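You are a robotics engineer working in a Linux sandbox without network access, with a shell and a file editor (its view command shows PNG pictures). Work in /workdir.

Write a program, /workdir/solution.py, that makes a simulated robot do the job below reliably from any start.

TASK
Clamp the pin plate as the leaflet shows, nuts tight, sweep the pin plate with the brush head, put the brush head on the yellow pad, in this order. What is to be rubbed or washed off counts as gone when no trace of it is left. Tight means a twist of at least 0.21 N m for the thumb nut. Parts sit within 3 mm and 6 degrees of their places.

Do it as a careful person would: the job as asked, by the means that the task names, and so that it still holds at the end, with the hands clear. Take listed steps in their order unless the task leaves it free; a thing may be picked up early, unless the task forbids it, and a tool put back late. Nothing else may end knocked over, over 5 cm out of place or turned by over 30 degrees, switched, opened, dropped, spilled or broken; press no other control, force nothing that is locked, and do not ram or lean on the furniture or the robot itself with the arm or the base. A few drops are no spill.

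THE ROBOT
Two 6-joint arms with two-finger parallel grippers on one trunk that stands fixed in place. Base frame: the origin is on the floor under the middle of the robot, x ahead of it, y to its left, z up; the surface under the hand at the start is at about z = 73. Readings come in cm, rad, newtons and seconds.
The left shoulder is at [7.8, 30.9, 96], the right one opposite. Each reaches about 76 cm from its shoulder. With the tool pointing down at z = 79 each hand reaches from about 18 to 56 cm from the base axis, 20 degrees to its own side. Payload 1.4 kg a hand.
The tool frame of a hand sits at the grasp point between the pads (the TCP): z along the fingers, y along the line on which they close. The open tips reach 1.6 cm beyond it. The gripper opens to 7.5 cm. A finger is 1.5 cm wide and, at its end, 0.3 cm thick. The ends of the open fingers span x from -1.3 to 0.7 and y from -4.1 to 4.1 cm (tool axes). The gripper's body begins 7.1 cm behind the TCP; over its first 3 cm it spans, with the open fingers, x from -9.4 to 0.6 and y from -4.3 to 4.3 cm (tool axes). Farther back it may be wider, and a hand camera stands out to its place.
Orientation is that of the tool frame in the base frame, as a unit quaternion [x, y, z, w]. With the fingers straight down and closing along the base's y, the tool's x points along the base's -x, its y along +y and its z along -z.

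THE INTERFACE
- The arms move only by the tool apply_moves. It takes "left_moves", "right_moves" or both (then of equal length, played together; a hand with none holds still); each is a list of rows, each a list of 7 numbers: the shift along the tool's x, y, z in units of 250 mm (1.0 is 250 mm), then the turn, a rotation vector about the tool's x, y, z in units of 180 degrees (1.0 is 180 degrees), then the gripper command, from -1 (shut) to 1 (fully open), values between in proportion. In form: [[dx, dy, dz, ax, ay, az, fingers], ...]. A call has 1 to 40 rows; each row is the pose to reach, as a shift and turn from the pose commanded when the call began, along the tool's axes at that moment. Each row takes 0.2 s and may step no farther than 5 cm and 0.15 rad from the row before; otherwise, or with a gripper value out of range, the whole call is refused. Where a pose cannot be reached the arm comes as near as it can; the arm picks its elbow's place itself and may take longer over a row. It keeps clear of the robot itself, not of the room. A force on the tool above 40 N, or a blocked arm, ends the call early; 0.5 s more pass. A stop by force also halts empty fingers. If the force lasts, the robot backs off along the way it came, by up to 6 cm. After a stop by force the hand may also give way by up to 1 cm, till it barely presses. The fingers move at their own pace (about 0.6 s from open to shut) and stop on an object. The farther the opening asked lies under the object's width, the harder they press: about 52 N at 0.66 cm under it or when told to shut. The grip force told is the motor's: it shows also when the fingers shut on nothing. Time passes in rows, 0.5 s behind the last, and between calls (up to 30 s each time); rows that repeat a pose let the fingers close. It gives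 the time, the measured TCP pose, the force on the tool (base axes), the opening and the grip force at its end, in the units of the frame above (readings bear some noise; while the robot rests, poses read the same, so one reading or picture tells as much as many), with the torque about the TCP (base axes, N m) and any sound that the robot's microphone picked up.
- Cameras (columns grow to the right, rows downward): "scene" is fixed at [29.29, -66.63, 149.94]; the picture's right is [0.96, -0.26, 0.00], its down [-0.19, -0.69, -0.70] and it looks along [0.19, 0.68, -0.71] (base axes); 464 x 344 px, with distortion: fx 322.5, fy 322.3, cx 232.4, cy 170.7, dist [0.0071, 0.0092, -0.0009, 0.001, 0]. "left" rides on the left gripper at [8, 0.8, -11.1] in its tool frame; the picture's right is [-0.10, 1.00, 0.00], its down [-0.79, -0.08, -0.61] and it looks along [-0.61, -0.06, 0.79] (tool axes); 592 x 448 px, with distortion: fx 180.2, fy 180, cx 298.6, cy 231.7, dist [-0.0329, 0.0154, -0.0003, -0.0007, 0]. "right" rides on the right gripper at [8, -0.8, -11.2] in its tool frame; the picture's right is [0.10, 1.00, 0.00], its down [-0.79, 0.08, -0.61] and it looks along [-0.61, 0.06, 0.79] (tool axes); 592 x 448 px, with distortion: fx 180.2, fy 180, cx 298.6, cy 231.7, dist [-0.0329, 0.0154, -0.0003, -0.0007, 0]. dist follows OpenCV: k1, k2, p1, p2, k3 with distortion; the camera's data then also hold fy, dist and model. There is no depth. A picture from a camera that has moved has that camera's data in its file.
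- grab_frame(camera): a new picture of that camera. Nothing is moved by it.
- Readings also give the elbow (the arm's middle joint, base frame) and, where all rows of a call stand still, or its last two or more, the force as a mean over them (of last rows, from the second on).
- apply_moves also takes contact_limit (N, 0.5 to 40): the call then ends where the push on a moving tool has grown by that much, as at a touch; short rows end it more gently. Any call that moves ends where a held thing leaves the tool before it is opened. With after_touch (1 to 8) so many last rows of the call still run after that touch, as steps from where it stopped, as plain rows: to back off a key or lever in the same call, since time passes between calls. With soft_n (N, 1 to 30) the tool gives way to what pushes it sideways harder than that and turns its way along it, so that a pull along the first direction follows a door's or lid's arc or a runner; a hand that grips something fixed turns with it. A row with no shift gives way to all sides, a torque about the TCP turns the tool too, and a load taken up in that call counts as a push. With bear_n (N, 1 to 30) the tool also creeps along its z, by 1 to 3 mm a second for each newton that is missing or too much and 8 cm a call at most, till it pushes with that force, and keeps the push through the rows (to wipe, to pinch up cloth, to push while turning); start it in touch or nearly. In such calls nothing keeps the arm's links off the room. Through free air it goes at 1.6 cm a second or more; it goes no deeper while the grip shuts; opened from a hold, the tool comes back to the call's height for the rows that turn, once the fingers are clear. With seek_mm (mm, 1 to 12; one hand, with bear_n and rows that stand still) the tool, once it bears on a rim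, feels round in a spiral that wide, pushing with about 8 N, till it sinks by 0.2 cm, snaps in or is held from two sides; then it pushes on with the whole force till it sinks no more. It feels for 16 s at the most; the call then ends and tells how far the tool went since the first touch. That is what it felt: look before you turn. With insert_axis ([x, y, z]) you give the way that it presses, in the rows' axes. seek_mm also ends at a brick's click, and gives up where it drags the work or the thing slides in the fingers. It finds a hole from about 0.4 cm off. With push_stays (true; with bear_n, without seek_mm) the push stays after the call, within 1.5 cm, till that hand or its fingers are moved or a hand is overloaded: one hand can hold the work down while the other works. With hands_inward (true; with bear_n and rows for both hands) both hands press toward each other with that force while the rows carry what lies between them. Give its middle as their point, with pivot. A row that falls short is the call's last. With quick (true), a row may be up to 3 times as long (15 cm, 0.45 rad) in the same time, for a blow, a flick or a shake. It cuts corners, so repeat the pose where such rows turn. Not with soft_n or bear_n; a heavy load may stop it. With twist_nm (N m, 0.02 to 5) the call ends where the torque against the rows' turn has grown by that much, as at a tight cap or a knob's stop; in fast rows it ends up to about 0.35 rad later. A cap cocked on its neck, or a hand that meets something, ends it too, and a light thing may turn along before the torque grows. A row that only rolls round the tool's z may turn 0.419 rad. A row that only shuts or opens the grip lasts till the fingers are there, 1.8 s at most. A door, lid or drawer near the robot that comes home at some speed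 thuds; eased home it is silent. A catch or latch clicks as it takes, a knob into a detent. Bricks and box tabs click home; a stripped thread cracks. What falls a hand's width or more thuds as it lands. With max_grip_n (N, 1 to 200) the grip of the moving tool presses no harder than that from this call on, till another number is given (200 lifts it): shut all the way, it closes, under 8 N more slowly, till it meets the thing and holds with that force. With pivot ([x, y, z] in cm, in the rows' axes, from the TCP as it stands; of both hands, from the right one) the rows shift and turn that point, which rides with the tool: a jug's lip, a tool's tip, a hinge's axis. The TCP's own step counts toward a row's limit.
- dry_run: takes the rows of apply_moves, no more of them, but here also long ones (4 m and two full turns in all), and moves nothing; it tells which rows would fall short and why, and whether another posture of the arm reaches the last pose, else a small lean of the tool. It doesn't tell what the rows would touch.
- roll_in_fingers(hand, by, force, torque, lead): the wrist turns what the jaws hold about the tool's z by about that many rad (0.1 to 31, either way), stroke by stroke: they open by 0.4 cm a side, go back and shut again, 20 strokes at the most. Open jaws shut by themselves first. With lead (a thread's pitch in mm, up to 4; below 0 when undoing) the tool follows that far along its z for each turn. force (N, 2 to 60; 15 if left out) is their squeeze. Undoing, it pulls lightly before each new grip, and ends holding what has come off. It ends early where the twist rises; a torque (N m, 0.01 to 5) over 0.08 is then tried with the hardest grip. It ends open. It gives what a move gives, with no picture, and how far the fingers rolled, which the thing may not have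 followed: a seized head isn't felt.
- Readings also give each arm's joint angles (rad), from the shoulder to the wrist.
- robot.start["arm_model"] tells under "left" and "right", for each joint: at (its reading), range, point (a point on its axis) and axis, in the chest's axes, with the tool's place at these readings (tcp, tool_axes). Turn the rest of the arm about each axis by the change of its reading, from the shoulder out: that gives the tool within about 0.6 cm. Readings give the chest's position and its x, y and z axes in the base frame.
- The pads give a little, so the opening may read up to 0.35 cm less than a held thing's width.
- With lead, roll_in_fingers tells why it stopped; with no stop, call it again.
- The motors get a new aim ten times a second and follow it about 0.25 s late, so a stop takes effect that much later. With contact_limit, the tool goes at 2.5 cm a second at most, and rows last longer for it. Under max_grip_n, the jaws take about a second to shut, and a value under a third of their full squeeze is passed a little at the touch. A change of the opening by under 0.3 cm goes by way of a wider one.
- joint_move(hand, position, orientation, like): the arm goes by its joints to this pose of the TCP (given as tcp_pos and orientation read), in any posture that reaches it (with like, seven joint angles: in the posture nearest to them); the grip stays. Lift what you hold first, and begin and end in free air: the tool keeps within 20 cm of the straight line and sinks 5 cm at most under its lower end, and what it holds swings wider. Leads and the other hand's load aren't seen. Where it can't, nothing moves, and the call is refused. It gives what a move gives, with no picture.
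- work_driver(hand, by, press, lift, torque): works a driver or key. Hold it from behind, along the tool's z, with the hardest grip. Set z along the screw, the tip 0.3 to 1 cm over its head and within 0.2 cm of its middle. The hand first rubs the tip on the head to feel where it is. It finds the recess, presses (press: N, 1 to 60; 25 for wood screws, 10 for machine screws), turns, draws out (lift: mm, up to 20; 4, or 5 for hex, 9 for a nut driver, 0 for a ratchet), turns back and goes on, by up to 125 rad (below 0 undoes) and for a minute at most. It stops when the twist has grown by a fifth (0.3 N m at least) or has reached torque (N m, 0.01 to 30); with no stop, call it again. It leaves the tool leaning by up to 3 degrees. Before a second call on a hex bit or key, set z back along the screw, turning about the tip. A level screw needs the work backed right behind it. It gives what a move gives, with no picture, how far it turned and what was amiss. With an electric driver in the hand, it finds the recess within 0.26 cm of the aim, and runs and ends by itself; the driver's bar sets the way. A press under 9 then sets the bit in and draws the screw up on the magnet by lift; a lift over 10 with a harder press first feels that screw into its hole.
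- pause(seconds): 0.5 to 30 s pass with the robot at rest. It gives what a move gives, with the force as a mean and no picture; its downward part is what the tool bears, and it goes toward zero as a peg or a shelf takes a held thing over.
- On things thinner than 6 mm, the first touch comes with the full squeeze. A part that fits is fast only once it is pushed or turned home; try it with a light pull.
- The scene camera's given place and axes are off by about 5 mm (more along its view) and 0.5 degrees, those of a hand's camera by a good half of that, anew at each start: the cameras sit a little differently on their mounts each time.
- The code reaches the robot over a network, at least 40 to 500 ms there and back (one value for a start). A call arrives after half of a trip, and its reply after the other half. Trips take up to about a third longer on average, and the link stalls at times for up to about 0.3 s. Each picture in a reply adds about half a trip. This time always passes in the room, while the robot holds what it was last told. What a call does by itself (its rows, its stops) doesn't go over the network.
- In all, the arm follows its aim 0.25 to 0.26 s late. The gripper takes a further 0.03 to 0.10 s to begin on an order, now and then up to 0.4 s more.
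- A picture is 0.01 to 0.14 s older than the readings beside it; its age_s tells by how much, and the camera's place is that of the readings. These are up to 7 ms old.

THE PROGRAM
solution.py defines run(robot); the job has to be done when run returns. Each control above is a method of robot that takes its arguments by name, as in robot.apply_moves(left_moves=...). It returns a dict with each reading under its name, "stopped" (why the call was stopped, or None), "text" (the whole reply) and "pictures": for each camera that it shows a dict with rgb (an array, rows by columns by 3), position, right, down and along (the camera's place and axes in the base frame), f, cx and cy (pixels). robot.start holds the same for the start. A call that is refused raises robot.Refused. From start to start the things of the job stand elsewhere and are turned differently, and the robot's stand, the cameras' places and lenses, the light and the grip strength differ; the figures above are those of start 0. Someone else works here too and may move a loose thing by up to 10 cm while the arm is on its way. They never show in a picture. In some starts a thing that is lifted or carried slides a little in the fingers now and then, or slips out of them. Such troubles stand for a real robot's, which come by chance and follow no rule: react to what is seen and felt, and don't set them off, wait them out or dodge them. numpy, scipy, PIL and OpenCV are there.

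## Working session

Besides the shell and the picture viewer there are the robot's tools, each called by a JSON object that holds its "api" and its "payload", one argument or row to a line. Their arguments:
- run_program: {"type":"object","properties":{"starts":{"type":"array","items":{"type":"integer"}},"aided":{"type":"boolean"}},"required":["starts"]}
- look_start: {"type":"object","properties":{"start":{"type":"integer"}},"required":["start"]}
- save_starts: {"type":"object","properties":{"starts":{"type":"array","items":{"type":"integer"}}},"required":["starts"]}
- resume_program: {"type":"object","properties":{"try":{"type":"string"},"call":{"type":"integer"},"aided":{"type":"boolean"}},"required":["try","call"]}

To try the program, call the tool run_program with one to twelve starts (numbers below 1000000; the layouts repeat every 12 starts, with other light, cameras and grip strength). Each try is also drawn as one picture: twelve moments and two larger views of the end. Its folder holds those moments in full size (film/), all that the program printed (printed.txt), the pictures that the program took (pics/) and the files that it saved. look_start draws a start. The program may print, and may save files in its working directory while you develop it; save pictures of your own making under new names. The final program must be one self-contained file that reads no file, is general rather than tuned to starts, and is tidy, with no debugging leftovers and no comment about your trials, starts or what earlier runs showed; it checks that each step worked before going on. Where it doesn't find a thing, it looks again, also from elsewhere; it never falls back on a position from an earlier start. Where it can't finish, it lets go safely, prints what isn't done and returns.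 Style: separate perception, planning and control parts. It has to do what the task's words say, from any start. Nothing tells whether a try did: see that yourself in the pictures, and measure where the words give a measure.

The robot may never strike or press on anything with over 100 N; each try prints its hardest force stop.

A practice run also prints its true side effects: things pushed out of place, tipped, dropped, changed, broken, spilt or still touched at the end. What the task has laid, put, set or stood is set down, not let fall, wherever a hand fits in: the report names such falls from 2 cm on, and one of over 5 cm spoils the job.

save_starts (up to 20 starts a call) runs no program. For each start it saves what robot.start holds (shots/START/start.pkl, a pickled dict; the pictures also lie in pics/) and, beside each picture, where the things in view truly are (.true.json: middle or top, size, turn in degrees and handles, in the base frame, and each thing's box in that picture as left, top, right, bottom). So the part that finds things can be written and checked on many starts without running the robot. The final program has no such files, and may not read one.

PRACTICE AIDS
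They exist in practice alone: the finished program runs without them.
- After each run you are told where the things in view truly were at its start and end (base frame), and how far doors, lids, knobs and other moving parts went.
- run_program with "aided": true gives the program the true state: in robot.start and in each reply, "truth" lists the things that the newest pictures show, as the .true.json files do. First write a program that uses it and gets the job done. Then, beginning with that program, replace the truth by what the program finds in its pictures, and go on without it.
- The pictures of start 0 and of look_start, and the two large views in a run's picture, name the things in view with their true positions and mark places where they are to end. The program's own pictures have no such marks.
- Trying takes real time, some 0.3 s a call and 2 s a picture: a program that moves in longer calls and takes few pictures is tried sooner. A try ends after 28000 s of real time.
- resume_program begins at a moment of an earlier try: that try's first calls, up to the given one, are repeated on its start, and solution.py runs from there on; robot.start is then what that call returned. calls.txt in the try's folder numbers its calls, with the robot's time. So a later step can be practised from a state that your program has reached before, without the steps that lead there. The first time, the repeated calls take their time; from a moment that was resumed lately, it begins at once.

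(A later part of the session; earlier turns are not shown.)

```bash
cd /workdir/dev; cat src/40_view.py
```

```text
# --------------------------------------------------------------------------------------
# Perception: pictures, edges, and where the camera is on the bench.
# --------------------------------------------------------------------------------------

EDGE_NOISE = 0.5


class View:
    """One picture, with its lens and the camera's pose."""

    def __init__(self, picture, pose=None):
        self.image = cv2.GaussianBlur(np.asarray(picture["rgb"], np.float32), (0, 0), 0.5)
        self.size = np.array(self.image.shape[1::-1])
        self.focal = np.array([picture["f"], picture.get("fy", picture["f"])])
        self.centre = np.array([picture["cx"], picture["cy"]])
        self.lens = picture.get("dist", (0.0,) * 5)
        axes = np.array([picture["right"], picture["down"], picture["along"]], float).T
        self.pose = make_pose(picture["position"], axes) if pose is None else pose
        self.covered = np.zeros(self.image.shape[:2], np.uint8)
        self.backdrop = []

    @property
    def eye(self):
        return self.pose[:3, 3]

    def colours(self):
        return Colours(self)

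    def project(self, points):
        """Pixels of points; those behind the camera land far outside the picture."""
        local = (points - self.eye) @ self.pose[:3, :3]
        flat = local[..., :2] / np.maximum(local[..., 2:], 0.05)
        flat /= np.maximum(length(flat)[..., None] / 6, 1)
        x, y = flat[..., 0], flat[..., 1]
        k1, k2, p1, p2, _ = self.lens
        r2 = np.minimum(x * x + y * y, 6.0)
        gain = 1 + k1 * r2 + k2 * r2 * r2
        bent = [x * gain + 2 * p1 * x * y + p2 * (r2 + 2 * x * x),
                y * gain + 2 * p2 * x * y + p1 * (r2 + 2 * y * y)]
        return np.stack(bent, -1) * self.focal + self.centre

    def sample(self, image, pixels, mode=cv2.INTER_LINEAR):
        flat = np.asarray(pixels, np.float32).reshape(-1, 2)
        padded = np.zeros(((len(flat) // 1024 + 1) * 1024, 2), np.float32)
        padded[:len(flat)] = flat
        values = cv2.remap(image, padded.reshape(-1, 1024, 2), None, mode, borderMode=cv2.BORDER_REPLICATE)
        return values.reshape(len(padded), -1)[:len(flat)].reshape(np.shape(pixels)[:-1] + image.shape[2:])

    def mask(self, pieces, margin):
        """The pixels that convex pieces cover, widened by a margin."""
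        mask = np.zeros(self.image.shape[:2], np.uint8)
        for piece in pieces:
            if ((piece - self.eye) @ self.pose[:3, 2]).max() > 0.5:
                hull = cv2.convexHull(self.project(piece).astype(np.float32))
                cv2.fillConvexPoly(mask, np.round(hull * 8).astype(np.int32), 1, shift=3)
        return cv2.dilate(mask, np.ones((2 * margin + 1,) * 2, np.uint8))

    def shows(self, points, covered):
        """Which points lie in the picture, outside a mask, and not behind the base or a rack."""
        pixels = self.project(points)
        seen = ((pixels > 2) & (pixels < self.size - 3)).all(-1)
        seen &= self.sample(covered, pixels, cv2.INTER_NEAREST) == 0
        toward = self.eye - points + 1e-9
        for block in BLOCKS:
            low = (np.r_[np.subtract(block.centre, block.half) + 0.05, 0] - points) / toward
            high = (np.r_[np.add(block.centre, block.half) - 0.05, block.top - 0.05] - points) / toward
            enter, leave = np.minimum(low, high).max(-1), np.maximum(low, high).min(-1)
            seen &= (enter > leave) | (leave < 0) | (enter > 1)
        return seen

    def gradients(self, points, normals):
        """How far each point's pixel moves along its normal for each cm that the point moves."""
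        moved = self.project(points[:, None] + 0.001 * np.eye(3)) - self.project(points)[:, None]
        return (moved * normals[:, None]).sum(-1) / 0.001


@dataclass
class Edges:
    """Model points, each matched with an edge in a view."""
    view: View
    points: np.ndarray
    normals: np.ndarray
    pixels: np.ndarray
    sought: int

    def misses(self, points):
        return ((self.pixels - self.view.project(points)) * self.normals).sum(1)

    def equations(self, points, origin, width):
        """Robust normal equations for a step (shift, turn about origin) of the points."""
        misses = self.misses(points)
        slopes = self.view.gradients(points, self.normals)
        slopes = np.c_[slopes, np.cross(points - origin, slopes)]
        weights = 1 / (1 + (misses / width) ** 2) ** 2 / max(EDGE_NOISE, width / 2) ** 2
        return slopes.T @ (slopes * weights[:, None]), slopes.T @ (weights * misses)


def find_edges(view, image, points, normals, mix, reach, least):
    """Looks along each normal for the steepest fall of image * mix, which is 1 across a full edge."""
    pixels = view.project(points)
    steps = np.arange(-reach - 1, reach + 1.1, 0.5)
    across = normals[:, ::-1] * (1, -1)
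    grid = (pixels[:, None, None] + steps[:, None, None] * normals[:, None, None]
            + np.array([-0.8, 0.0, 0.8])[:, None] * across[:, None, None])
    values = view.sample(image, grid, cv2.INTER_CUBIC).reshape(grid.shape[:3] + (mix.shape[1],))
    profile = (values.mean(2) * mix[:, None]).sum(2)
    fall, steps = profile[:, :-2] - profile[:, 2:], steps[1:-1]
    best = np.argmax(fall[:, 1:-1] * np.exp(-0.5 * (steps[1:-1] / reach) ** 2), 1) + 1
    before, peak, after = (fall[np.arange(len(fall)), best + k] for k in (-1, 0, 1))
    offset = steps[best] + 0.25 * np.clip((before - after) / np.minimum(before - 2 * peak + after, -1e-6), -1, 1)
    found = (peak > least) & (peak >= before) & (peak >= after)
    return Edges(view, points[found], normals[found], (pixels + offset[:, None] * normals)[found], len(points))


def colour_mix(inside, outside):
    """Channel weights that tell two colours apart, relying more on hue than on brightness."""
    level = (inside + outside) / 2 + 10.0
    contrast = (inside - outside) / level
    mix = contrast - 0.7 * contrast.mean(-1, keepdims=True)
    return mix / level / ((mix * contrast).sum(-1, keepdims=True) + 1e-3)


def image_normals(view, points, tangents):
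    along = unit(view.project(points + 0.01 * tangents) - view.project(points))
    return along[:, ::-1] * (-1, 1)


def match_bench(view, covered, reach):
    points, outward, inside, outside, walled = BENCH_EDGES
    wall_seen = walled & (((view.eye - points) * outward).sum(1) > 0)
    outside = np.where(wall_seen[:, None], COLOURS["shade"], outside)
    use = view.shows(points, covered)
    if reach > 4:
        use &= inside.sum(1) != sum(COLOURS["hole"])
    normals = image_normals(view, points[use], np.cross(UP, outward[use]))
    return find_edges(view, view.image, points[use], normals, colour_mix(inside[use], outside[use]), reach, 0.08)


def track_bench(view, covered, expected, spread, reaches):
    """Moves the view's pose till the bench's edges fit. Returns the share that fit and their information."""
    prior = np.linalg.inv(spread)
    for reach in reaches:
        edges = match_bench(view, covered, reach)
        for width in 0.6 * reach / np.array([1.0, 1.5, 2.0]):
            information, pull = edges.equations(edges.points, view.eye, max(width, 0.5))
            step = np.linalg.solve(information + prior, prior @ step_between(view.pose, expected) - pull)
            view.pose = nudged(view.pose, step)
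    fitting = (np.abs(edges.misses(edges.points)) < 1).sum()
    return fitting / max(edges.sought, 100), information


def locate_bench(views):
    """The bench frame in the robot's frame, from the blue and yellow hues of views placed in the latter."""
    def hue(colour):
        return np.clip(np.log((colour[..., 2] + 8.0) / (colour[..., 0] + 8.0)), -0.9, 0.7).astype(np.float32)

    def grid(xs, ys):
        return np.stack(np.meshgrid(np.arange(*xs, 0.5), np.arange(*ys, 0.5), indexing="ij"), -1)

    cells = grid((10, 90), (-80, 80))
    cells = np.dstack([cells, np.full(cells.shape[:2], TABLE_HEIGHT + MAT_TOP)])
    hues = np.array([hue(np.array(COLOURS[patch.colour])) for patch in PATCHES])
    best = (-np.inf, None)
    overheads = []
    for view in views:
        pixels = view.project(cells)
        seen = ((pixels > 0) & (pixels < view.size - 1)).all(-1) & (view.sample(view.covered, pixels) == 0)
        seen_hue = hue(view.sample(view.image, pixels))
        overheads.append((seen_hue - np.mean(seen_hue[seen])) * seen)
    overhead = np.sum(overheads, 0).astype(np.float32)
    for yaw in np.radians(np.arange(-30, 31, 2)):
        model = hues[patch_at(grid((-22, 22), (-48, 48)) @ turn("z", yaw)[:2, :2])]
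        _, score, _, (column, row) = cv2.minMaxLoc(cv2.matchTemplate(overhead, model, cv2.TM_CCOEFF_NORMED))
        if score > best[0]:
            best = (score, shift(*(cells[row, column, :2] + (22, 48)), TABLE_HEIGHT) @ turn("z", yaw))
    return best[1]


class ArmModel:
    """A Kalman filter for where an arm truly is on the bench, given what its motors read.

    It holds the base's place, the joints' zero errors, their sag under load, what is left over
    near the last posture seen, and the camera's place on its mount.
    """

    BASE, ZERO, SAG, NEAR, MOUNT = (slice(6 * k, 6 * k + 6) for k in range(5))
    NEAR_SPREAD = np.radians([0.06, 0.06, 0.08, 0.12, 0.15, 0.15])

    def __init__(self, side, bench):
        self.side, self.base, self.load = side, inverse(bench), 0.0
        self.anchor, self.calibrations = np.zeros(6), 0
        self.state = np.zeros(30)
        self.state[self.SAG] = np.radians([0, 0.04, 0.15, 0.6, 1.7, 0])
        self.spread = np.diag(np.r_[1.5, 1.5, 0.7, 0.015, 0.015, 0.03, [0.03] * 6,
                                    np.radians([0.01, 0.1, 0.2, 0.5, 0.8, 0.01]), self.NEAR_SPREAD,
                                    [0.16] * 3, [0.005] * 3] ** 2)
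        along = np.r_[CAMERA_MOUNT[side][:3, 2], 0, 0, 0]
        self.spread[self.MOUNT, self.MOUNT] += 0.35 ** 2 * np.outer(along, along)

    def nearness(self, joints):
        return np.exp(-0.5 * np.sum((joints - self.anchor) ** 2, -1, keepdims=True) / 0.45 ** 2)

    def torques(self, joints):
        return gravity_torques(joint_frames(self.side, joints), self.load)

    def joint_errors(self, joints):
        return (self.state[self.ZERO] + self.state[self.SAG] * self.torques(joints)
                + self.state[self.NEAR] * self.nearness(joints))

    def placed_base(self):
        foot = shift(*ARM_FOOT[self.side])
        return nudged(self.base @ foot, self.state[self.BASE]) @ inverse(foot)

    def shoulder(self):
        return place(self.placed_base(), ARM_FOOT[self.side])

    def mount(self):
        return nudged(CAMERA_MOUNT[self.side], self.state[self.MOUNT])

    def frames(self, joints):
        """The true joint and tool frames on the bench when the motors read these angles."""
        base = self.placed_base()
        return [base @ frame for frame in joint_frames(self.side, joints + self.joint_errors(joints))]

    def tool(self, reading):
        return self.frames(joints_for(self.side, reading))[6]

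    def joints_at(self, tool, rounds=3):
        """What the motors read when the tool truly has a pose on the bench."""
        true = joints_for(self.side, inverse(self.placed_base()) @ tool)
        joints = true - self.joint_errors(self.anchor)
        for _ in range(rounds):
            joints = true - self.joint_errors(joints)
        return joints

    def joints_near(self, tools):
        """Joint readings for a row of tool poses. Where one is out of reach, its height is kept before all else."""
        low, high, weights = JOINT_LOW + 0.025, JOINT_HIGH - 0.025, np.array([1, 1, 3, 15, 15, 15])
        joints = self.joints_at(tools, rounds=2)
        beyond, joints = slack_of(joints) < 0.025, np.clip(joints, low, high)
        for _ in range(10 if beyond.any() else 0):
            near, frames = joints[beyond], self.frames(joints[beyond])
            (axes, points), tcp = joint_axes(frames), frames[6][:, :3, 3]
            miss = np.c_[tools[beyond, :3, 3] - tcp, vector_of(tools[beyond] @ inverse(frames[6]))] * weights
            slopes = np.concatenate([np.cross(axes, tcp[:, None] - points), axes], -1) * weights
            push = (slopes * miss[:, None]).sum(-1)
            free = np.where(push < 0, near > low, near < high)
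            slopes = slopes * free[..., None]
            step = np.linalg.solve(slopes @ np.swapaxes(slopes, 1, 2) + 30 * np.eye(6), (push * free)[..., None])
            joints[beyond] = np.clip(near + step[..., 0], low, high)
        return joints

    def reading_for(self, tool):
        return joint_frames(self.side, self.joints_at(tool))[6]

    def expect(self, reading):
        """The camera's pose at a reading, its covariance, and its slopes by the state."""
        joints = joints_for(self.side, reading)
        kept = np.ones(30)
        kept[self.NEAR] = self.nearness(joints)
        self.anchor, self.state = joints, self.state * kept
        self.spread *= np.outer(kept, kept)
        self.spread[self.NEAR, self.NEAR] += np.diag((1.1 - kept[self.NEAR] ** 2) * self.NEAR_SPREAD ** 2)
        frames, torques = self.frames(joints), self.torques(joints)
        camera = frames[6] @ self.mount()
        axes, points = joint_axes(frames)
        by_joint = np.r_[np.cross(axes, camera[:3, 3] - points).T, axes.T]
        by_base = np.eye(6)
        by_base[:3, 3:] = np.cross(np.eye(3), camera[:3, 3] - points[0]).T
        slopes = np.c_[by_base, by_joint, by_joint * torques, by_joint, np.kron(np.eye(2), frames[6][:3, :3])]
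        return camera, slopes @ self.spread @ slopes.T, slopes

    def learn(self, slopes, step, information):
        """Takes in a fitted step of a quantity with these slopes, and the information behind the fit."""
        spread = slopes @ self.spread @ slopes.T
        gain = self.spread @ slopes.T
        self.state = self.state + gain @ np.linalg.solve(spread, step)
        self.spread = self.spread - gain @ information @ np.linalg.solve(np.eye(6) + spread @ information, gain.T)
        self.spread = (self.spread + self.spread.T) / 2

    def calibrate(self, view, opening):
        """Learns where the camera sits on its mount from the outline of the empty fingers."""
        expected = view.pose = self.mount()
        prior = np.linalg.inv(self.spread[self.MOUNT, self.MOUNT])
        light = np.log(view.image.sum(2) + 20)
        for reach in (12, 4, 3, 2, 1.5, 1.5):
            points, normals = silhouette(view, finger_pieces(opening, FINGER_OUTLINE), 2.0)
            points, normals = points[points[:, 2] > -4.5], normals[points[:, 2] > -4.5]
            pixels = view.project(points)
            if reach > 4:
                shifts = np.array(list(itertools.product(range(-reach, reach + 1), repeat=2)))
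                rise = (view.sample(light, pixels + shifts[:, None] + 1.5 * normals)
                        - view.sample(light, pixels + shifts[:, None] - 1.5 * normals))
                best = shifts[np.clip(rise, -0.5, 0.5).mean(1).argmax()]
                view.pose = view.pose @ shift(*(-best * length(view.eye) / view.focal))
                continue
            inside = np.median(view.sample(view.image, pixels - 4 * normals), 0).sum()
            outside = view.sample(view.image, pixels + (reach + 1) * normals).sum(1)
            clear = outside > 1.6 * inside
            mix = np.ones(3) / (inside - outside[clear, None])
            edges = find_edges(view, view.image, points[clear], normals[clear], mix, reach, 0.12)
            for _ in range(2):
                information, pull = edges.equations(edges.points, view.eye, 0.4 * reach)
                pull = prior @ step_between(view.pose, expected) - pull
                view.pose = nudged(view.pose, np.linalg.solve(information + prior, pull))
        if (np.abs(edges.misses(edges.points)) < 0.6).sum() > 0.5 * len(points):
            self.learn(np.eye(30)[self.MOUNT], step_between(expected, view.pose), information)
            self.calibrations += 1

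    def register(self, view, reading, clutter):
        """Gives the view its true pose and learns from it. Tells whether the bench was recognised."""
        expected, spread, slopes = self.expect(reading)
        view.pose = expected
        covered = view.covered | view.mask(clutter, 2)
        doubt = 2.5 * view.focal[0] * np.sqrt(np.trace(spread[:3, :3]) / 20 ** 2 + np.trace(spread[3:, 3:]))
        tries = [(np.zeros(6), min(doubt, 20))] + [(np.zeros(6), 20)]
        tries += [(np.r_[0, 0, 0, 0.06 * sign * axis], 14) for axis in np.eye(3) for sign in (-1, 1)]
        best = (0.0, expected, None)
        for start, reach in tries:
            view.pose = nudged(expected, start)
            reaches = [r for r in (20, 14, 9, 6) if r <= reach] + [4, 2.5, 1.5]
            share, information = track_bench(view, covered, expected, spread, reaches)
            best = max(best, (share, view.pose, information), key=lambda entry: entry[0])
            if best[0] > 0.6:
                break
        share, pose, information = best
        view.share = share  #D
        view.pose, step = expected, step_between(expected, pose)
        if share < 0.3:
            return False
        if step @ np.linalg.solve(np.eye(6) + information @ spread, information @ step) > 11 ** 2:
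            note("   surprise", round(share, 2), step=step)  #D
            self.spread[self.NEAR, self.NEAR] += np.diag(2 * self.NEAR_SPREAD ** 2)
            return False
        view.pose = pose
        self.learn(slopes, step, information)
        return True
```

```bash
cd /workdir/dev; cat src/42_outline.py src/44_colour.py src/46_detect.py
```

```text
def silhouette(view, pieces, spacing=1.5):
    """Points on the outline of a union of convex pieces, and its outward normals in the picture."""
    hulls, points, normals, owners = [], [], [], []
    for k, piece in enumerate(pieces):
        pixels = view.project(piece)
        order = cv2.convexHull(pixels.astype(np.float32), returnPoints=False)[:, 0]
        following = np.roll(order, -1)
        sides = pixels[following] - pixels[order]
        outward = unit(sides[:, ::-1] * (1, -1))
        hulls.append((outward, (outward * pixels[order]).sum(1)))
        ends = np.r_[0, np.cumsum(length(sides))]
        count = int(np.clip(ends[-1] / spacing, 8, 150))
        walked = np.interp((np.arange(count) + 0.5) * ends[-1] / count, ends, np.arange(len(ends)))
        side = np.minimum(walked.astype(int), len(order) - 1)
        share = (walked - side)[:, None]
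        points.append(piece[order[side]] * (1 - share) + piece[following[side]] * share)
        normals.append(outward[side])
        owners.append(np.full(count, k))
    points, normals, owners = np.vstack(points), np.vstack(normals), np.concatenate(owners)
    probes = view.project(points) + 1.0 * normals
    free = np.ones(len(points), bool)
    for k, (outward, limits) in enumerate(hulls):
        free &= (owners == k) | ((probes @ outward.T - limits).max(1) > 0)
    return points[free], normals[free]


def match_outline(view, points, normals, reach, depth=2.0):
    """Edges near an outline, between the colours that the picture has on its two sides."""
    pixels = view.project(points)
    inside = view.sample(view.image, pixels - depth * normals)
    outside = view.sample(view.image, pixels + (reach + 1) * normals)
    clear = length((inside - outside) / (inside + outside + 20)) > 0.08
    mix = colour_mix(inside[clear], outside[clear])
    return find_edges(view, view.image, points[clear], normals[clear], mix, reach, 0.15)


def match_tint(view, kind, points, normals, reach):
    """Edges near an outline at which the evidence for a part's tints ends."""
    evidence = functools.reduce(np.maximum, [view.colours.evidence(tint) for tint in kind.filling])
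    return find_edges(view, evidence, points, normals, np.full((len(points), 1), 0.5), reach, 0.12)


def fit_outline(kind, expected, spread, sights, reaches=(2, 1.5, 1), by_tint=False):
    """The pose at which a part's outline fits views, each given with the mask of what hides the part."""
    pose, prior = expected, np.linalg.inv(spread)
    for reach in reaches:
        matches = []
        for view, covered in sights:
            points, normals = silhouette(view, kind.solid(pose))
            seen = view.shows(points, covered)
            if by_tint:
                matches.append(match_tint(view, kind, points[seen], normals[seen], reach))
            else:
                matches.append(match_outline(view, points[seen], normals[seen], reach, 1.5))
        matched_at = inverse(pose)
        for _ in range(2):
            information, pull = prior, prior @ step_between(pose, expected)
            for edges in matches:
                equations = edges.equations(place(pose @ matched_at, edges.points), pose[:3, 3], 0.5 * reach)
                information, pull = information + equations[0], pull + equations[1]
            pose = nudged(pose, np.linalg.solve(information, pull))
        if kind.round:
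            pose = nudged(expected, np.r_[(pose - expected)[:3, 3], vector_between(expected[:3, 2], pose[:3, 2])])
    return pose


def outline_agreement(kind, pose, sights):
    """The share of a part's outline that runs along edges of the pictures."""
    total, weight = 0.0, 1.0
    for view, covered in sights:
        points, normals = silhouette(view, kind.solid(pose), 1.0)
        seen = view.shows(points, covered)
        edges = match_outline(view, points[seen], normals[seen], 1.5, 1.5)
        total, weight = total + np.exp(-2 * edges.misses(edges.points) ** 2).sum(), weight + seen.sum()
    return total / weight


# --------------------------------------------------------------------------------------
# Perception: colours, and what speaks for a part at each pixel.
# --------------------------------------------------------------------------------------

# Middle and spread of each tint as log(red / green), log(blue / green) and log brightness.
TINTS = {
    "mat": ((-0.29, 0.07, 4.48), (0.045, 0.03, 0.2)), "wood": ((0.14, -0.31, 4.74), (0.04, 0.05, 0.2)),
    "sheet": ((-0.41, -0.22, 4.42), (0.05, 0.05, 0.2)), "pad": ((0.12, -1.1, 4.72), (0.035, 0.17, 0.13)),
    "steel": ((-0.04, -0.02, 4.78), (0.03, 0.03, 0.22)), "white": ((-0.02, -0.06, 5.14), (0.03, 0.03, 0.17)),
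    "hole": ((-0.03, -0.04, 3.9), (0.06, 0.06, 0.5)), "ring": ((0.12, -0.6, 4.4), (0.08, 0.25, 0.45)),
    "grey": ((-0.04, -0.03, 4.35), (0.06, 0.06, 0.65)), "black": ((-0.04, -0.03, 3.5), (0.1, 0.1, 0.4)),
    "slate": ((-0.06, -0.09, 4.1), (0.06, 0.05, 0.5)), "bright": ((-0.04, -0.02, 5.1), (0.035, 0.035, 0.38)),
    "brass": ((0.17, -0.75, 4.3), (0.09, 0.22, 0.42)), "orange": ((0.34, -0.8, 4.25), (0.06, 0.22, 0.34)),
    "red": ((0.92, -0.1, 3.9), (0.22, 0.12, 0.38)), "green": ((-0.77, -0.52, 3.85), (0.13, 0.1, 0.4)),
    "collar": ((0.32, -0.7, 4.3), (0.06, 0.22, 0.34)),
    "blue": ((-0.38, 0.52, 4.3), (0.09, 0.09, 0.42)), "sheen": ((-0.04, -0.02, 4.25), (0.06, 0.06, 0.27)),
}
PART_TINTS = ("grey", "black", "brass", "orange", "red", "green", "blue")
MAT_RGB = (62.0, 86.0, 93.0)


@functools.lru_cache
def pixel_rays(size, focal, centre, lens):
    """The direction of each pixel in the camera's axes."""
    pixels = np.stack(np.meshgrid(*map(np.arange, size)), -1).astype(np.float32)
    matrix = np.array([[focal[0], 0, centre[0]], [0, focal[1], centre[1]], [0, 0, 1]])
    flat = cv2.undistortPointsIter(pixels.reshape(-1, 1, 2), matrix, np.array(lens), None, None, (1, 25, 0))
    return unit(np.dstack([flat.reshape(pixels.shape), np.ones(size[::-1])]))


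def bare_bench(view):
    """For each pixel, the number of the tint that the bench and its fitted parts show there, and the distance."""
    rays = pixel_rays(*map(tuple, (view.size, view.focal, view.centre, view.lens))) @ view.pose[:3, :3].T
    fall = np.maximum(-rays[..., 2], 1e-3)
    grey = list(TINTS).index("grey")
    tints = np.array([list(TINTS).index(patch.colour) for patch in PATCHES])
    tops = np.array([patch.top for patch in PATCHES])
    expected, distance = np.full(fall.shape, grey), view.eye[2] / fall
    for level in (0.0, MAT.top, 1.4, RACK_TOP, 2.7, 3.3, BASE_TOP):
        depth = (view.eye[2] - level) / fall
        points = view.eye + rays * depth[..., None]
        patch = PATCH_MAP[Relief.cells(points)]
        hit = tops[patch] > level - 0.01 if level else TABLE.covers(points)
        expected[hit] = np.where(tops[patch[hit]] < level + 0.11, tints[patch[hit]], grey)
        distance[hit] = depth[hit]
    for part in sorted(view.backdrop, key=lambda part: part.pose[2, 3]):
        expected[view.mask(part.solid, 0) > 0] = list(TINTS).index(part.kind.tints[-1])
    return expected, distance.astype(np.float32)


def colour_features(rgb):
    logs = np.log(np.asarray(rgb, np.float32) + 12)
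    return np.stack([logs[..., 0] - logs[..., 1], logs[..., 2] - logs[..., 1], logs.mean(-1)], -1)


def tint_rgb(tint):
    red, blue, light = TINTS[tint][0]
    return (np.exp(np.array([red, 0, blue]) + light - (red + blue) / 3) - 12).astype(np.float32)


class Colours:
    """A view's colours, balanced on the mat, set against what the bare bench would show."""

    def __init__(self, view):
        expected, self.depth = bare_bench(view)
        on_mat = (expected == list(TINTS).index("mat")) & (view.covered == 0) & (self.depth < 60)
        on_mat &= length(colour_features(view.image)[..., :2] - TINTS["mat"][0][:2]) < 0.18
        gain = MAT_RGB / np.median(view.image[on_mat], 0) if on_mat.sum() > 300 else np.ones(3)
        self.features = colour_features(view.image * gain)
        bare = np.array([tint_rgb(tint) for tint in TINTS])[expected]
        self.bare = cv2.GaussianBlur(bare, (0, 0), 1.2)
        border = np.minimum(np.abs(self.bare - bare).max(2) / 3, 1)
        self.rest = 0.15 * np.mean([self.density(*TINTS[tint]) for tint in PART_TINTS], 0) + 0.01
        self.rest += border * self.density(colour_features(self.bare), (0.1, 0.16, 0.22))
        for number in np.unique(expected):
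            self.rest += cv2.blur((expected == number).astype(np.float32), (3, 3)) * self.density(*list(TINTS.values())[number])
        self.known = {}

    def density(self, middle, spread):
        misses = self.features - np.float32(middle)
        base = 1 + (misses * misses) @ np.float32(0.2 / np.square(spread))
        return np.float32(0.07 / np.prod(spread)) / (base * base) ** 2

    def evidence(self, tint):
        """From -1 where a pixel surely is not of a part with this tint, to 1 where it surely is."""
        if tint not in self.known:
            middle, spread = TINTS[tint]
            density = self.density(middle, spread)
            for share, weight in ((0.78, 0.3), (0.55, 0.1)):
                blurred = colour_features(share * tint_rgb(tint) + (1 - share) * self.bare)
                density += weight * self.density(blurred, np.maximum(np.multiply(spread, (0.8, 0.9, 0.55)), (0, 0.18, 0)))
            if tint == "black":
                density += 0.15 * self.density(*TINTS["sheen"])
            self.known[tint] = (density - self.rest) / (density + self.rest)
        return self.known[tint]


# --------------------------------------------------------------------------------------
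# Perception: finding the parts.
# --------------------------------------------------------------------------------------

def resting_turns(kind):
    """The ways in which a part can lie on a level surface."""
    turns = [np.eye(4), turn("y" if kind.round else "x", np.pi / 2)]
    if kind in (BUTTON, STOP, NUT):
        turns.append(turn("y", np.pi))
    return np.array(turns)


def seated(kind, hole):
    """The pose of a peg whose stem is in a hole."""
    return shift(*hole, FLOOR.at(hole) - STEM + kind.half[2])


def doubt(across, height, tilt, heading):
    """The covariance of a pose from its standard deviations in bench axes."""
    return np.diag(np.square([across, across, height, tilt, tilt, heading]))


class Search:
    """Looks for parts in a set of views. Parts that are known hide what lies behind them."""

    def __init__(self, views, support, clutter=None, known=()):
        self.views, self.support, self.clutter = views, support, clutter or support
        self.hidden = [view.covered.copy() for view in views]
        self.random = np.random.default_rng(0)
        for part in known:
            self.explain(part)

    def explain(self, part):
        self.clutter = self.clutter.covered_with(part.solid)
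        for view, hidden in zip(self.views, self.hidden):
            hidden |= view.mask(part.solid, 1)

    def votes(self, points, tint):
        """The views' mean evidence that points lie inside something of a tint."""
        total, weight = np.zeros(points.shape[:-1]), np.full(points.shape[:-1], 0.15)
        for view, hidden in zip(self.views, self.hidden):
            pixels, distance = view.project(points), length(points - view.eye)
            layers = np.dstack([view.colours.evidence(tint), view.colours.depth, hidden])
            evidence, depth, covered = np.moveaxis(view.sample(layers, pixels), -1, 0)
            seen = ((pixels > 0) & (pixels < view.size - 1)).all(-1) & (covered < 0.5) & (distance < depth + 0.5)
            share = seen * np.minimum(1, (28 / distance) ** 2)
            total, weight = total + share * evidence, weight + share
        return total / weight

    def spots(self, kind, allowed, count):
        """The places where most speaks for the part's tint."""
        places = Relief.PLACES[::3, ::3]
        use = allowed[::3, ::3]
        levels = np.arange(0.3, min(2 * kind.radius, 3.5), 0.7)
        points = np.c_[places[use], self.support.at(places[use])] + levels[:, None, None] * UP
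        score = np.zeros(use.shape, np.float32)
        score[use] = np.maximum(self.votes(points, kind.tints[-1]) - 0.1, 0).sum(0) / len(levels)
        score = cv2.GaussianBlur(score, (0, 0), 1.2 * kind.half[1]) - 0.7 * cv2.GaussianBlur(score, (0, 0), 3 * kind.radius)
        spots = []
        while len(spots) < count and score.max() > 0.02:
            spots.append(places[np.unravel_index(score.argmax(), score.shape)])
            score[length(places - spots[-1]) < kind.radius] = 0
        return spots

    def uneven(self, spot, radius):
        """Whether there is anything near a spot that a part could lean on."""
        around = np.linspace(0.6, 1, 5)[:, None, None] * ring(radius, 0)[:, :2]
        return np.ptp(self.clutter.at(spot + around)) > 0.3

    def rough_poses(self, kind, spot):
        """Unlike poses near a spot that fill the most votes, each with whether the part lies level."""
        cell, reach = max(0.2, kind.radius / 18), kind.radius + max(1.0, 0.7 * kind.radius)
        low = np.r_[spot - reach, self.support.at(spot) - 0.8]
        shape = np.ceil(np.array([2 * reach, 2 * reach, min(2 * kind.radius + 1.6, 11)]) / cell).astype(int)
        grid = low + cell * np.moveaxis(np.indices(shape), 0, -1)
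        volumes = {tint: self.votes(grid, tint) for tint in kind.filling}

        def rated(poses):
            poses[..., 2, 3] -= self.support.gap(poses, kind.rim)
            score = 0
            for tint, points in kind.filling.items():
                index = np.clip(np.rint((place(poses, points) - low) / cell).astype(int), 0, shape - 1)
                score = score + volumes[tint][tuple(np.moveaxis(index, -1, 0))].mean(-1)
            return score / len(volumes)

        def climbed(poses, freedom):
            for scale in np.geomspace(1, 0.08, 18):
                steps = self.random.normal(size=(len(poses), 9, 5)) * scale * 0.35
                steps[:, 0] = 0
                trials = np.repeat(poses[:, None], 9, 1)
                trials[..., :2, 3] += steps[..., :2] * kind.radius
                turns = Rotation.from_rotvec((steps[..., 2:] * freedom).reshape(-1, 3)).as_matrix()
                trials[..., :3, :3] = turns.reshape(-1, 9, 3, 3) @ trials[..., :3, :3]
                scores = rated(trials)
                poses = trials[np.arange(len(poses)), scores.argmax(1)]
            return poses, scores.max(1)

        def best_unlike(poses, scores, count):
            kept = []
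            for k in np.argsort(-scores):
                if len(kept) < count and scores[k] > 0 and not any(alike(kind, poses[k], other) for other in kept):
                    kept.append(poses[k])
            return kept

        guesses = [(seated(kind, hole), True) for hole in SOCKETS.get(kind, ()) if length(spot - hole) < 1.5]
        seeds = []
        for rest in resting_turns(kind):
            upright = kind.round and abs(rest[2, 2]) > 0.5
            poses, scores = climbed(shift(*spot) @ turn("z", np.arange(4 if upright else 12) * np.pi / 6) @ rest, (0, 0, 1))
            guesses += [(pose, True) for pose in best_unlike(poses, scores, 1 if upright else 2)]
            seeds += list(poses)
        if kind is WASHER and length(spot - WASHER_STANDS).min() < 1.6:
            guesses.append((shift(*min(WASHER_STANDS, key=lambda stand: length(spot - stand)), STAND_TOP + kind.half[2]), True))
        if guesses and self.uneven(spot, kind.radius + 1):
            if not kind.round:
                seeds += list(guesses[0][0] @ turn("x", np.arange(24) * np.pi / 12))
            guesses += [(pose, False) for pose in best_unlike(*climbed(np.array(seeds), (1, 1, 1)), 2 if kind.round else 3)]
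        return guesses

    def sights(self, kind, pose, count=6):
        """The nearest views that show most of a part, each with the mask of what hides it."""
        points = place(pose, kind.rim)
        sights = [(view, hidden) for view, hidden in zip(self.views, self.hidden) if view.shows(points, hidden).mean() > 0.45]
        return sorted(sights, key=lambda sight: length(sight[0].eye - pose[:3, 3]))[:count]

    def refined(self, kind, pose, level):
        """The pose fitted to the part's outline, first by its tint and then by the picture's edges."""
        sights = self.sights(kind, pose)
        across = 0.12 * max(2.5, kind.radius)
        spread = doubt(across, 0.01, 0.002, 0.3) if level else doubt(across, across / 3, 0.12, 0.3)
        pose = fit_outline(kind, pose, spread, sights, (5, 3), by_tint=True)
        gap = self.support.gap(pose, kind.rim)
        if level and abs(gap) < 1:
            pose = shift(z=-gap) @ pose
        return fit_outline(kind, pose, spread, sights, (2.5, 1.5, 1))

    def rating(self, kind, pose):
        """How well the part's tints fill its outline and end there: 1 at best, 0 or less if it is not there."""
        total, weight = 0.0, 0.2
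        for view, hidden in self.sights(kind, pose, 8):
            solid = kind.solid(pose)
            whole = view.mask(solid, 0)
            left, top, width, height = cv2.boundingRect(whole)
            window = np.s_[max(top - 6, 0):top + height + 6, max(left - 6, 0):left + width + 6]
            filled = np.full(whole[window].shape, -1.0)
            for piece, tint in zip(solid, kind.tints):
                filled = np.where(view.mask([piece], 0)[window], np.maximum(filled, view.colours.evidence(tint)[window]), filled)
            free = (hidden[window] == 0) & (view.colours.depth[window] > length(view.eye - pose[:3, 3]) - kind.radius)
            distance = cv2.distanceTransform(1 - whole[window], cv2.DIST_L2, 3)
            within, around = free & (distance == 0), free & (distance > 1.5) & (distance < 5)
            if within.any() and around.any():
                spill = np.maximum(view.colours.evidence(kind.tints[-1])[window][around], 0).mean()
                share = min(1, (28 / length(view.eye - pose[:3, 3])) ** 2) * within.sum() / whole.sum()
                inward = np.minimum(cv2.distanceTransform(whole[window], cv2.DIST_L2, 3), 2.5) - 0.7
                total, weight = total + share * (np.average(filled[within], weights=inward[within]) - spill), weight + share
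        return total / weight

    def propped(self, kind, pose):
        """Whether something could hold up the raised side of a tilted part."""
        points = place(pose, kind.rim)
        props = self.clutter.at(points[:, None] + ring(0.35, 0, 8)).max(1)
        lowest = np.average(points, 0, np.exp((points[:, 2].min() - points[:, 2]) / 0.03))
        raised = (points - pose[:3, 3]) @ unit((pose[:3, 3] - lowest) * (1, 1, 0)) > 0
        return (raised & (props > points[:, 2] - 0.2) & (props > self.support.at(lowest) + 0.2)).any()

    def best_of(self, kind, guesses):
        """The best merit and pose that guesses lead to. A level pose is preferred."""
        def judged(pose, level):
            pose = self.refined(kind, pose, level)
            if kind is WASHER and not level and length(pose[:2, 3] - WASHER_STANDS).min() < 0.6:
                pose, level = self.refined(kind, shift(*pose[:2, 3], STAND_TOP + kind.half[2]), True), True
            merit = self.rating(kind, pose) + outline_agreement(kind, pose, self.sights(kind, pose))
            if not level and self.support.gap(pose, kind.rim) < -0.25:
                merit -= 0.5
            return merit - (0 if level else 0.12 if self.propped(kind, pose) else 0.4), pose

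        best = max([judged(*guess) for guess in guesses], key=first, default=(-1, None))
        if best[0] > 0.2 and self.uneven(best[1][:2, 3], kind.radius + 0.5):
            return max(best, judged(best[1], False), key=first)
        return best

    def right_way_round(self, kind, pose):
        """The pose with a two-faced part's z up, and with a strap's x toward its end hole."""
        if (kind.reversible or kind is PLATE) and pose[2, 2] < 0:
            pose = pose @ turn("x", np.pi)
        if kind is STRAP:
            holes = np.vstack([ring(0.2, kind.half[2], 6) + (*hole, 0) for hole in (STRAP_STUD_HOLE, STRAP_HEEL_HOLE)])
            return min(pose, pose @ turn("z", np.pi), key=lambda way: self.votes(place(way, holes), "blue").sum())
        return pose

    def find(self, kind, count, region):
        """Finds up to so many parts of a kind in a region."""
        allowed = region & (Relief(self.clutter.heights - self.support.heights).widened(0.5).heights < 0.1)
        finds = [self.best_of(kind, self.rough_poses(kind, spot)) for spot in self.spots(kind, allowed, count + 3)]
        parts = []
        for merit, pose in sorted(finds, key=first, reverse=True):
            if len(parts) < count and merit > 0.6 and allowed[Relief.cells(pose[:3, 3])] and self.rating(kind, pose) > 0.15:
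                parts.append(Part(kind, self.right_way_round(kind, pose)))
                self.explain(parts[-1])
                parts[-1].merit = merit  #D
        return parts


def alike(kind, pose, other):
    """Whether two poses of a part look much the same."""
    cosines = (pose[:3, :3] * other[:3, :3]).sum(0)
    upright = abs(cosines[2]) if kind.reversible or kind is PLATE else cosines[2]
    return length(pose[:3, 3] - other[:3, 3]) < 0.3 * kind.radius and upright > 0.9 and (kind.round or abs(cosines[0]) > 0.9)


def find_furnishings(views):
    """The leaflet and the tray as convex pieces, from the grey places of the table."""
    places = Relief.PLACES[::3, ::3]
    grey = Search(views, FLOOR).votes(np.dstack([places, FLOOR.at(places)]), "grey").astype(np.float32)
    offsets = np.moveaxis(np.indices((101, 141)), 0, -1) * 3 * Relief.CELL - np.array([50, 70]) * 3 * Relief.CELL
    best = (-np.inf, None)
    for yaw in np.radians(np.arange(-30, 31)):
        back, along = np.moveaxis(offsets @ turn("z", yaw)[:2, :2], -1, 0)
        footprint = (back > 0) & (back < 5) & (np.abs(along) < LEAFLET_WIDTH / 2)
        border = (back > -3) & (back < 5) & (np.abs(along) < LEAFLET_WIDTH / 2 + 3)
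        score = cv2.filter2D(grey, -1, (2.0 * footprint - border).astype(np.float32)) * (places[..., 0] > 14)
        if score.max() > best[0]:
            best = (score.max(), shift(*places[np.unravel_index(score.argmax(), score.shape)]) @ turn("z", yaw))
    side = (-LEAFLET_WIDTH / 2 - 0.5, LEAFLET_WIDTH / 2 + 0.5)
    leaflet = place(best[1], np.vstack([corners((-0.3, 18), side, [0]), corners((12.5, 18), side, [27])]))
    beside = (grey > 0.5) & (places[..., 1] < -MAT.half[1]) & (np.abs(places[..., 0]) < 20)
    tray = places[cv2.morphologyEx(beside.astype(np.uint8), cv2.MORPH_OPEN, np.ones((12, 12), np.uint8)) > 0]
    if not len(tray):
        return [leaflet]
    return [leaflet, corners(*zip(tray.min(0) - 0.3, tray.max(0) + 0.3), (0, TRAY_TOP))]
```

```bash
cd /workdir/dev; cat dbg.py; echo -----; cat tplan.py; echo -----; cat tfin.py; echo ----; cat sm.py; echo ----; cat vis.py; echo; cat ed.py
```

```text
import pickle, time, traceback, base64, zlib, copy
np.set_printoptions(precision=2,suppress=True,linewidth=200)
LOG=[];CTX={'calls':0,'truth':None,'time':0,'t0':time.time(),'states':[]}
D=np.radians;NOTES=open('notes.txt','w')
KN={k.name:k for k in KINDS}
def TP(x,y,z,heading=0,lean=0): return shift(x,y,z)@tool_turn(D(heading),D(lean))
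class Counting:
    def __init__(s,robot): s.r=robot;s.start=robot.start;s.Refused=robot.Refused;CTX['truth']=robot.start.get('truth')
    def __getattr__(s,n):
        f=getattr(s.r,n)
        def g(**kw):
            CTX['calls']+=1;r=f(**kw)
            if r.get('truth') and n=='grab_frame':
                names={t['name'] for t in r['truth']};CTX['truth']=r['truth']+([t for t in CTX['truth'] or [] if t['name'] not in names and CTX.get('last')==CTX['calls']-1]);CTX['last']=CTX['calls']
            CTX['time']=r.get('time',CTX['time'])
            if r.get('stopped') and 'contact_limit' not in kw and 'twist_nm' not in kw: note('      stopped:',r['stopped'],r.get('left_opening'),r.get('right_opening'))
            for l in r['text'].split('\n'):
                if 'sound' in l or 'heard' in l: note('      sound:',l[:100])
            return r
        return g
def true_place(kind,near):
    c=[(place(inverse(CTX['BT']),t['centre']),t['tilt']) for t in CTX['truth'] or [] if t['name']==kind.name]
    return min(c,key=lambda e:length(e[0]-near),default=None)
def note(*a,step=None,miss=None,pose=None,kind=None,quiet=False):
    s=' '.join(map(str,a))
    if miss is not None: s+=f' {miss.round(1)}'
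    if step is not None: s+=f' mm {(step[:3]*10).round(1)} deg {np.degrees(step[3:]).round(1)}'
    if pose is not None:
        if LOG: LOG[-1].setdefault('pieces',[]).append((s,kind.solid(pose)))
        t=true_place(kind,pose[:3,3]);s+=f' at {pose[:3,3].round(1)} tilt {np.degrees(np.arccos(pose[2,2].clip(-1,1))):.0f}'
        if t is not None and length(t[0]-pose[:3,3])<4:
            s+=f' | err mm {((pose[:3,3]-t[0])*10).round(1)} true tilt {t[1]}';quiet=quiet and length(t[0]-pose[:3,3])<.2
    if not quiet: NOTES.write(f"{CTX['calls']:4d} p{len(LOG)-1:<3d} {s}\n");NOTES.flush()
def keep(arm,view,pic,other=()):
    pic=dict(pic);pic['rgb']=cv2.imencode('.png',np.asarray(pic['rgb']))[1]
    LOG.append(dict(pose=view.pose,tool=view.tool,side=arm.side,opening=arm.opening,pic=pic,share=view.share,reading=arm.reading,truth=CTX['truth'],hold=arm.hold,held=arm.held and arm.held.kind.name,calls=CTX['calls'],other=other,back=[(p.kind.name,p.pose) for p in view.backdrop]))
    if not view.placed: note('   low share',round(view.share,2),joints_for(arm.side,arm.reading))
def desc(T): return f'lean{np.degrees(np.arccos(-T[2,2])):3.0f} hd{np.degrees(np.arctan2(-T[0,1],T[1,1])):5.0f} pit{np.degrees(np.arcsin(-T[2,0])):4.0f} jaw{np.degrees(np.arcsin(T[2,1])):4.0f}'
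def describe(m):
    h=f"== t={CTX['time']:.0f} real={time.time()-CTX['t0']:.0f}"
    if m is None:
        note(h,'NO PLAN');CTX['noplan']=CTX.get('noplan',0)+1
        if CTX['noplan']>2: raise KeyboardInterrupt
    elif isinstance(m,Shove): note(h,'SHOVE',SIDES[m.arm],m.part.kind.name,m.part.pose[:3,3],m.end[:3,3],desc(m.tools[0]))
    else: note(h,f'{m.part.kind.name} {SIDES[m.arm]} {m.cost:.1f}',m.part.pose[:3,3].round(1),desc(m.start@m.grip),'->',m.end[:3,3].round(1),desc(m.end@m.grip),'' if m.goal else 'STOP')
def checkpoint(job):
    H=job.hands;CTX['job']=job
    st=dict(calls=CTX['calls'],pics=len(LOG),BT=CTX['BT'],furn=job.scene.furnishings,parts=[(p.kind.name,p.pose,p.fitted) for p in job.scene.parts],lenses=[(v.size,v.focal,v.centre,v.lens,v.covered) for v in H.lenses.values()],
      arms=[dict(model=copy.deepcopy(a.model.__dict__),command=a.command,grip=a.grip,parked=a.parked) for a in H.arms],swept=job.swept,kind='')
    CTX['states'].append(st)
    if time.time()-CTX['t0']>CTX.get('limit',5400): raise KeyboardInterrupt
def dump(): pickle.dump(dict(log=LOG,states=CTX['states']),open('log.pkl','wb'))
PlainJob=Job;plain_run=run
def Job(robot):
    robot=Counting(robot)
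    if 'STATE' not in globals():
        B=first_bench_pose(robot.start);CTX['BT']=shift(47.3,2.0+5*round((B[1,3]-2)/5),73)
        return PlainJob(robot)
    st=pickle.loads(zlib.decompress(base64.b64decode(STATE)));CTX['BT']=st['BT'];CTX['calls']=st['calls']
    r=robot.r.pause(seconds=.5);CTX['calls']+=1;robot.start=r
    H=Hands.__new__(Hands);H.arms=[Arm(robot,h,st['BT']) for h in SIDES];H.scene=Scene();H.first_views=[];H.surveys=1;H.searched=True
    H.scene.furnishings=st['furn'];H.scene.parts=[Part(KN[n],T,f) for n,T,f in st['parts']]
    for p in H.scene.parts: p.merit=1
    for a,s in zip(H.arms,st['arms']):
        a.model.__dict__.update(s['model']);a.command=s['command'];a.grip=s['grip'];a.parked=s['parked']
    H.planner=Planner(H.scene,[a.model for a in H.arms]);H.lenses={}
    for a,l in zip(H.arms,st['lenses']):
        v=H.lenses[a]=View.__new__(View);v.size,v.focal,v.centre,v.lens,v.covered=l;v.image=np.zeros(v.covered.shape+(3,),'f4')
    plain=globals()['Hands'];globals()['Hands']=lambda robot:H;job=PlainJob(robot);globals()['Hands']=plain;job.swept=st.get('swept',False)
    for g in sum(job.leaflet,[]): g.part=next((p for p in job.scene.parts if p.fitted and p.kind is g.kind and length((p.pose-g.pose)[:2,3])<.5),None)
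    if 'prepare' in globals(): prepare(job)
    return job
def run(robot):
    try: plain_run(robot);note('== END t=%.0f real=%.0f'%(CTX['time'],time.time()-CTX['t0']))
    except (Exception,KeyboardInterrupt): print(traceback.format_exc()[-300:]);note('!CRASH',traceback.format_exc())
    finally: dump()
-----
from vis import *
import sys,time
SH={3:-5,6:-5,7:-5,8:-10}
def BT(s): return shift(47.3,2+SH.get(s%12,0),73)
def layout(L):
    s=Scene();s.furnishings,P=pickle.load(open(f'det{L}.pkl','rb'));s.parts=[Part(KN[n],T) for n,T in P]
    if L==5:
        s.parts=[p for p in s.parts if length(p.pose[:2,3]-(-9,50))>4]+[Part(BRUSH,shift(-8.35,48,1.7)@turn('z',np.arctan2(.9,-.43)+np.pi/2)@turn('x',np.pi/2))]
    for p in s.parts:
        if p.kind in(PLATE,STRAP) and p.pose[2,2]<0: p.pose=p.pose@turn('x',np.pi)
    M=[ArmModel(h,BT(L)) for h in SIDES]
    for m in M: m.anchor=np.array([0,.8,1.2,1,0,0])
    return s,M
if __name__=='__main__':
  for L in map(int,sys.argv[1:]):
    sc,M=layout(L);print('== L',L,'strokes',[[len(turning_stroke(m,on_stud(NUT,s,NUT_LEVEL).pose[:3,3])) for m in M] for s in STUDS]);PL=Planner(sc,M)
    for goals in leaflet_steps()+[[sweeping_goal()]]:
        for _ in range(9):
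            G=[g for g in goals if g.part is None];P=[p for p in sc.parts if p.kind is goals[0].kind and not p.fitted]
            if not G or not P: break
            t=time.time();m=PL.next_action(P,G)
            if m is None: print('   NO PLAN',P[0].kind.name,[(p.pose[:3,3],p.pose[:3,2]) for p in P],f'{time.time()-t:.1f}s');[setattr(p,'fitted',True) or setattr(p,'pose',g.pose) for p,g in zip(P,G)];break
            if isinstance(m,Shove): print('SHOVE',m.part.kind.name,SIDES[m.arm],round(m.cost,1),m.part.pose[:3,3],m.end[:3,3],desc(m.tools[0]),f'{time.time()-t:.1f}s');m.part.pose=m.end;continue
            if m.cost>11 or not m.goal or len(sys.argv)==2: print(f'{m.part.kind.name:14s}{SIDES[m.arm]:6s}{m.cost:5.1f}',m.part.pose[:3,3].round(1),desc(m.start@m.grip),f'w{m.width:.1f} ->',m.end[:3,3].round(1),desc(m.end@m.grip),'' if m.goal else 'STOP',f'{time.time()-t:.1f}s',flush=True)
            m.part.pose=m.target.pose
            if m.goal: m.goal.part=m.part;m.part.fitted=True;m.part.pose=m.goal.pose
    if m and m.goal and m.goal.sway:
        o=PL.onward(m,pad_goals());print('   onward',o and (round(o.cost,1),bool(o.goal)))
-----
from tplan import *
def finished(L,upto=9):
    sc,M=layout(L)
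    for goals in leaflet_steps()[:upto]:
        for p,g in zip([p for p in sc.parts if p.kind is goals[0].kind],goals): p.pose,p.fitted=g.pose,True
    return sc,M,Planner(sc,M)
if __name__=='__main__':
  for L in (3,8,2,5):
    sc,M,PL=finished(L);P=[p for p in sc.parts if p.kind is BRUSH]
    for _ in range(4):
        m=PL.next_action(P,[sweeping_goal()]);print(L,SIDES[m.arm],m.cost,m.part.pose[:3,3],desc(m.start@m.grip),m.width,'->',m.end[:3,3],desc(m.end@m.grip),bool(m.goal));m.part.pose=m.target.pose
        if m.goal: break
    o=PL.onward(m,pad_goals());print('  onward',o and (o.cost,o.end[:3,3],desc(o.end@o.grip)))
    ob=sc.relief(P[0])
    for g in pad_goals():
        s=Site(BRUSH,g.pose,0,ob,M);s.check(np.arange(len(s.grips)));print('   pad',s.costs.min(1))
    print('   spots',np.array(free_spots(ob,BRUSH.radius+.7,MAT_TOP,10))[:,:2].tolist(),BRUSH.radius)
----
"""compact summary of notes.txt: one line per action"""
import sys,glob,re
for pat in sys.argv[1:]:
  for d in sorted(glob.glob(f'/workdir/runs/{pat}*')):
    print('#',d.split('/')[-1]);cur='';last=None
    def flush():
        global last
        key=re.sub(r'^\s*\d+ p\d+ ','',cur)
        if cur and key!=last: print(cur)
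        last=key
    for l in open(d+'/notes.txt'):
        l=re.sub(r' +',' ',l.strip());m=re.match(r'(\d+) (p-?\d+) (.*)',l)
        if not m: continue
        c,p,t=m.groups()
        if t.startswith('=='):
            flush();g=re.match(r'== t=\d+ real=\d+ \w+ (\w+) (\w)\w+ [\d.]+ (\[.*?\]) lean ?(\d+).*-> (\[.*?\]) lean ?(\d+).*?(STOP)?$',t)
            cur=f'{c} {p} '+(f"{g[1]} {g[2]} ({','.join(str(round(float(x))) for x in g[3][1:-1].split()[:2])}) {g[4]}>{g[6]}{' STOP' if g[7] else ''}" if g else re.sub(r'== t=\d+ real=\d+ ','',t)[:90])
        elif t.startswith('in hand'):
            g=re.match(r'in hand (\d) .*mm (\[.*?\]) deg (\[.*?\]) at .* tilt (\d+)(?: \| err mm \[(.*?)\] true tilt (\d+))?',t)
            n=lambda s:sum(float(x)**2 for x in s.strip('[]').split())**.5
            cur+=f" |{'1v ' if g[1]=='1' else ''}d{n(g[2]):.0f}/{n(g[3]):.0f}"+(f" e{n(' '.join(g[5].split()[:2])):.1f} t{g[4]}/{g[6]}" if g[5] else '')
        elif t.startswith(('lowered','rocked')): cur+=f" {t[0].upper()}{t.split()[2]}"
        elif t.startswith('sits'): g=re.search(r'rating (\S+) agreement (\S+)',t);cur+=f' ok{g[1]},{g[2]}'
        elif t.startswith(('SETBACK','stopped','sound','!')): cur+=' !'+t.replace('SETBACK ','')[:70]
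        elif t.startswith('low share'): cur+=f' ls{t.split()[2]}' if float(t.split()[2])<.42 else ''
    flush()
----
import pickle,glob,numpy as np,cv2
from lib import *
np.set_printoptions(precision=2,suppress=True,linewidth=200)
KN={k.name:k for k in KINDS}
def loadlog(run):
    D=pickle.load(open(glob.glob(f'/workdir/runs/{run}*')[0]+'/log.pkl','rb'));L=D['log']
    for e in L: e['BT']=D['states'][0]['BT'] if D['states'] else shift(47.3,2,73)
    return L
def viewof(e):
    p=dict(e['pic']);p['rgb']=cv2.imdecode(p['rgb'],1);v=View(p,e['pose']);v.raw=p['rgb'];v.tool=e['tool'];v.placed=True
    m=inverse(e['tool'])@e['pose'];v.pose=m
    v.covered=v.mask(finger_pieces(e['opening'],FINGER_OUTLINE)+finger_pieces(e['opening'])[1::2]+HAND_BODY[:2],1);v.pose=e['pose']
    v.covered|=v.mask(e.get('other',()),1);v.backdrop=[Part(KN[n],T,True) for n,T in e.get('back',())];return v
def truths(e,name): return [(place(inverse(e['BT']),t['centre']),t) for t in e['truth'] or [] if t['name']==name]
def crop(v,at,half=40,z=4,sets=(),label='',gamma=.8,dots=()):
    c=np.round(v.project(np.array(at,float))).astype(int) if len(at)==3 else np.array(at)
    M=np.array([[z,0,-z*(c[0]-half)+z/2-.5],[0,z,-z*(c[1]-half)+z/2-.5]],float)
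    im=cv2.warpAffine((255*(v.raw/255.)**gamma).astype(np.uint8),M,(2*half*z,2*half*z),flags=cv2.INTER_CUBIC)
    for pieces,col in zip(sets,[(255,0,255),(0,255,0),(255,255,0),(0,255,255)]):
        pts,_=silhouette(v,pieces,1.5)
        for p in v.project(pts)@M[:,:2].T+M[:,2]: cv2.circle(im,tuple(np.round(p).astype(int)),1,col,-1)
    for d in dots: cv2.circle(im,tuple(np.round(M[:,:2]@v.project(np.array(d,float))+M[:,2]).astype(int)),2,(255,0,0),-1)
    cv2.putText(im,label,(3,14),0,.45,(255,255,0),1);return im
def sheet(ims,cols=4,name='a'):
    while len(ims)%cols: ims.append(np.zeros_like(ims[0]))
    cv2.imwrite(f'/workdir/pics/{name}.png',np.vstack([np.hstack(ims[i:i+cols]) for i in range(0,len(ims),cols)])[...,::-1])
def loadstate(run,call=None):
    S=pickle.load(open(glob.glob(f'/workdir/runs/{run}*')[0]+'/log.pkl','rb'))['states']
    st=S[-1] if call is None else [s for s in S if s['calls']==call][-1]
    sc=Scene();sc.furnishings=st['furn'];sc.parts=[Part(KN[n],T,f) for n,T,f in st['parts']]
    ms=[ArmModel(h,st['BT']) for h in SIDES]
    for m,a in zip(ms,st['arms']): m.__dict__.update(a['model'])
    steps=leaflet_steps()
    for g in sum(steps,[]): g.part=next((p for p in sc.parts if p.fitted and p.kind is g.kind and length((p.pose-g.pose)[:2,3])<.5),None)
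    return sc,ms,steps
def desc(T): return f'lean{np.degrees(np.arccos(-T[2,2])):3.0f} hd{np.degrees(np.arctan2(-T[0,1],T[1,1])):5.0f} pit{np.degrees(np.arcsin(-T[2,0])):4.0f} jaw{np.degrees(np.arcsin(T[2,1])):4.0f}'

import os
def path(f): return '/workdir/dev/'+('src/' if f[0].isdigit() else '')+f
def sub(f,a,b,n=1):
    f=path(f);s=open(f).read()
    assert s.count(a)>=1,(f,a)
    assert n==0 or s.count(a)==1,('several',f,a)
    open(f,'w').write(s.replace(a,b))
def between(f,a,b,new):
    f=path(f);s=open(f).read();i=s.index(a);j=s.index(b,i) if b else len(s)
    open(f,'w').write(s[:i]+new+s[j:])
```

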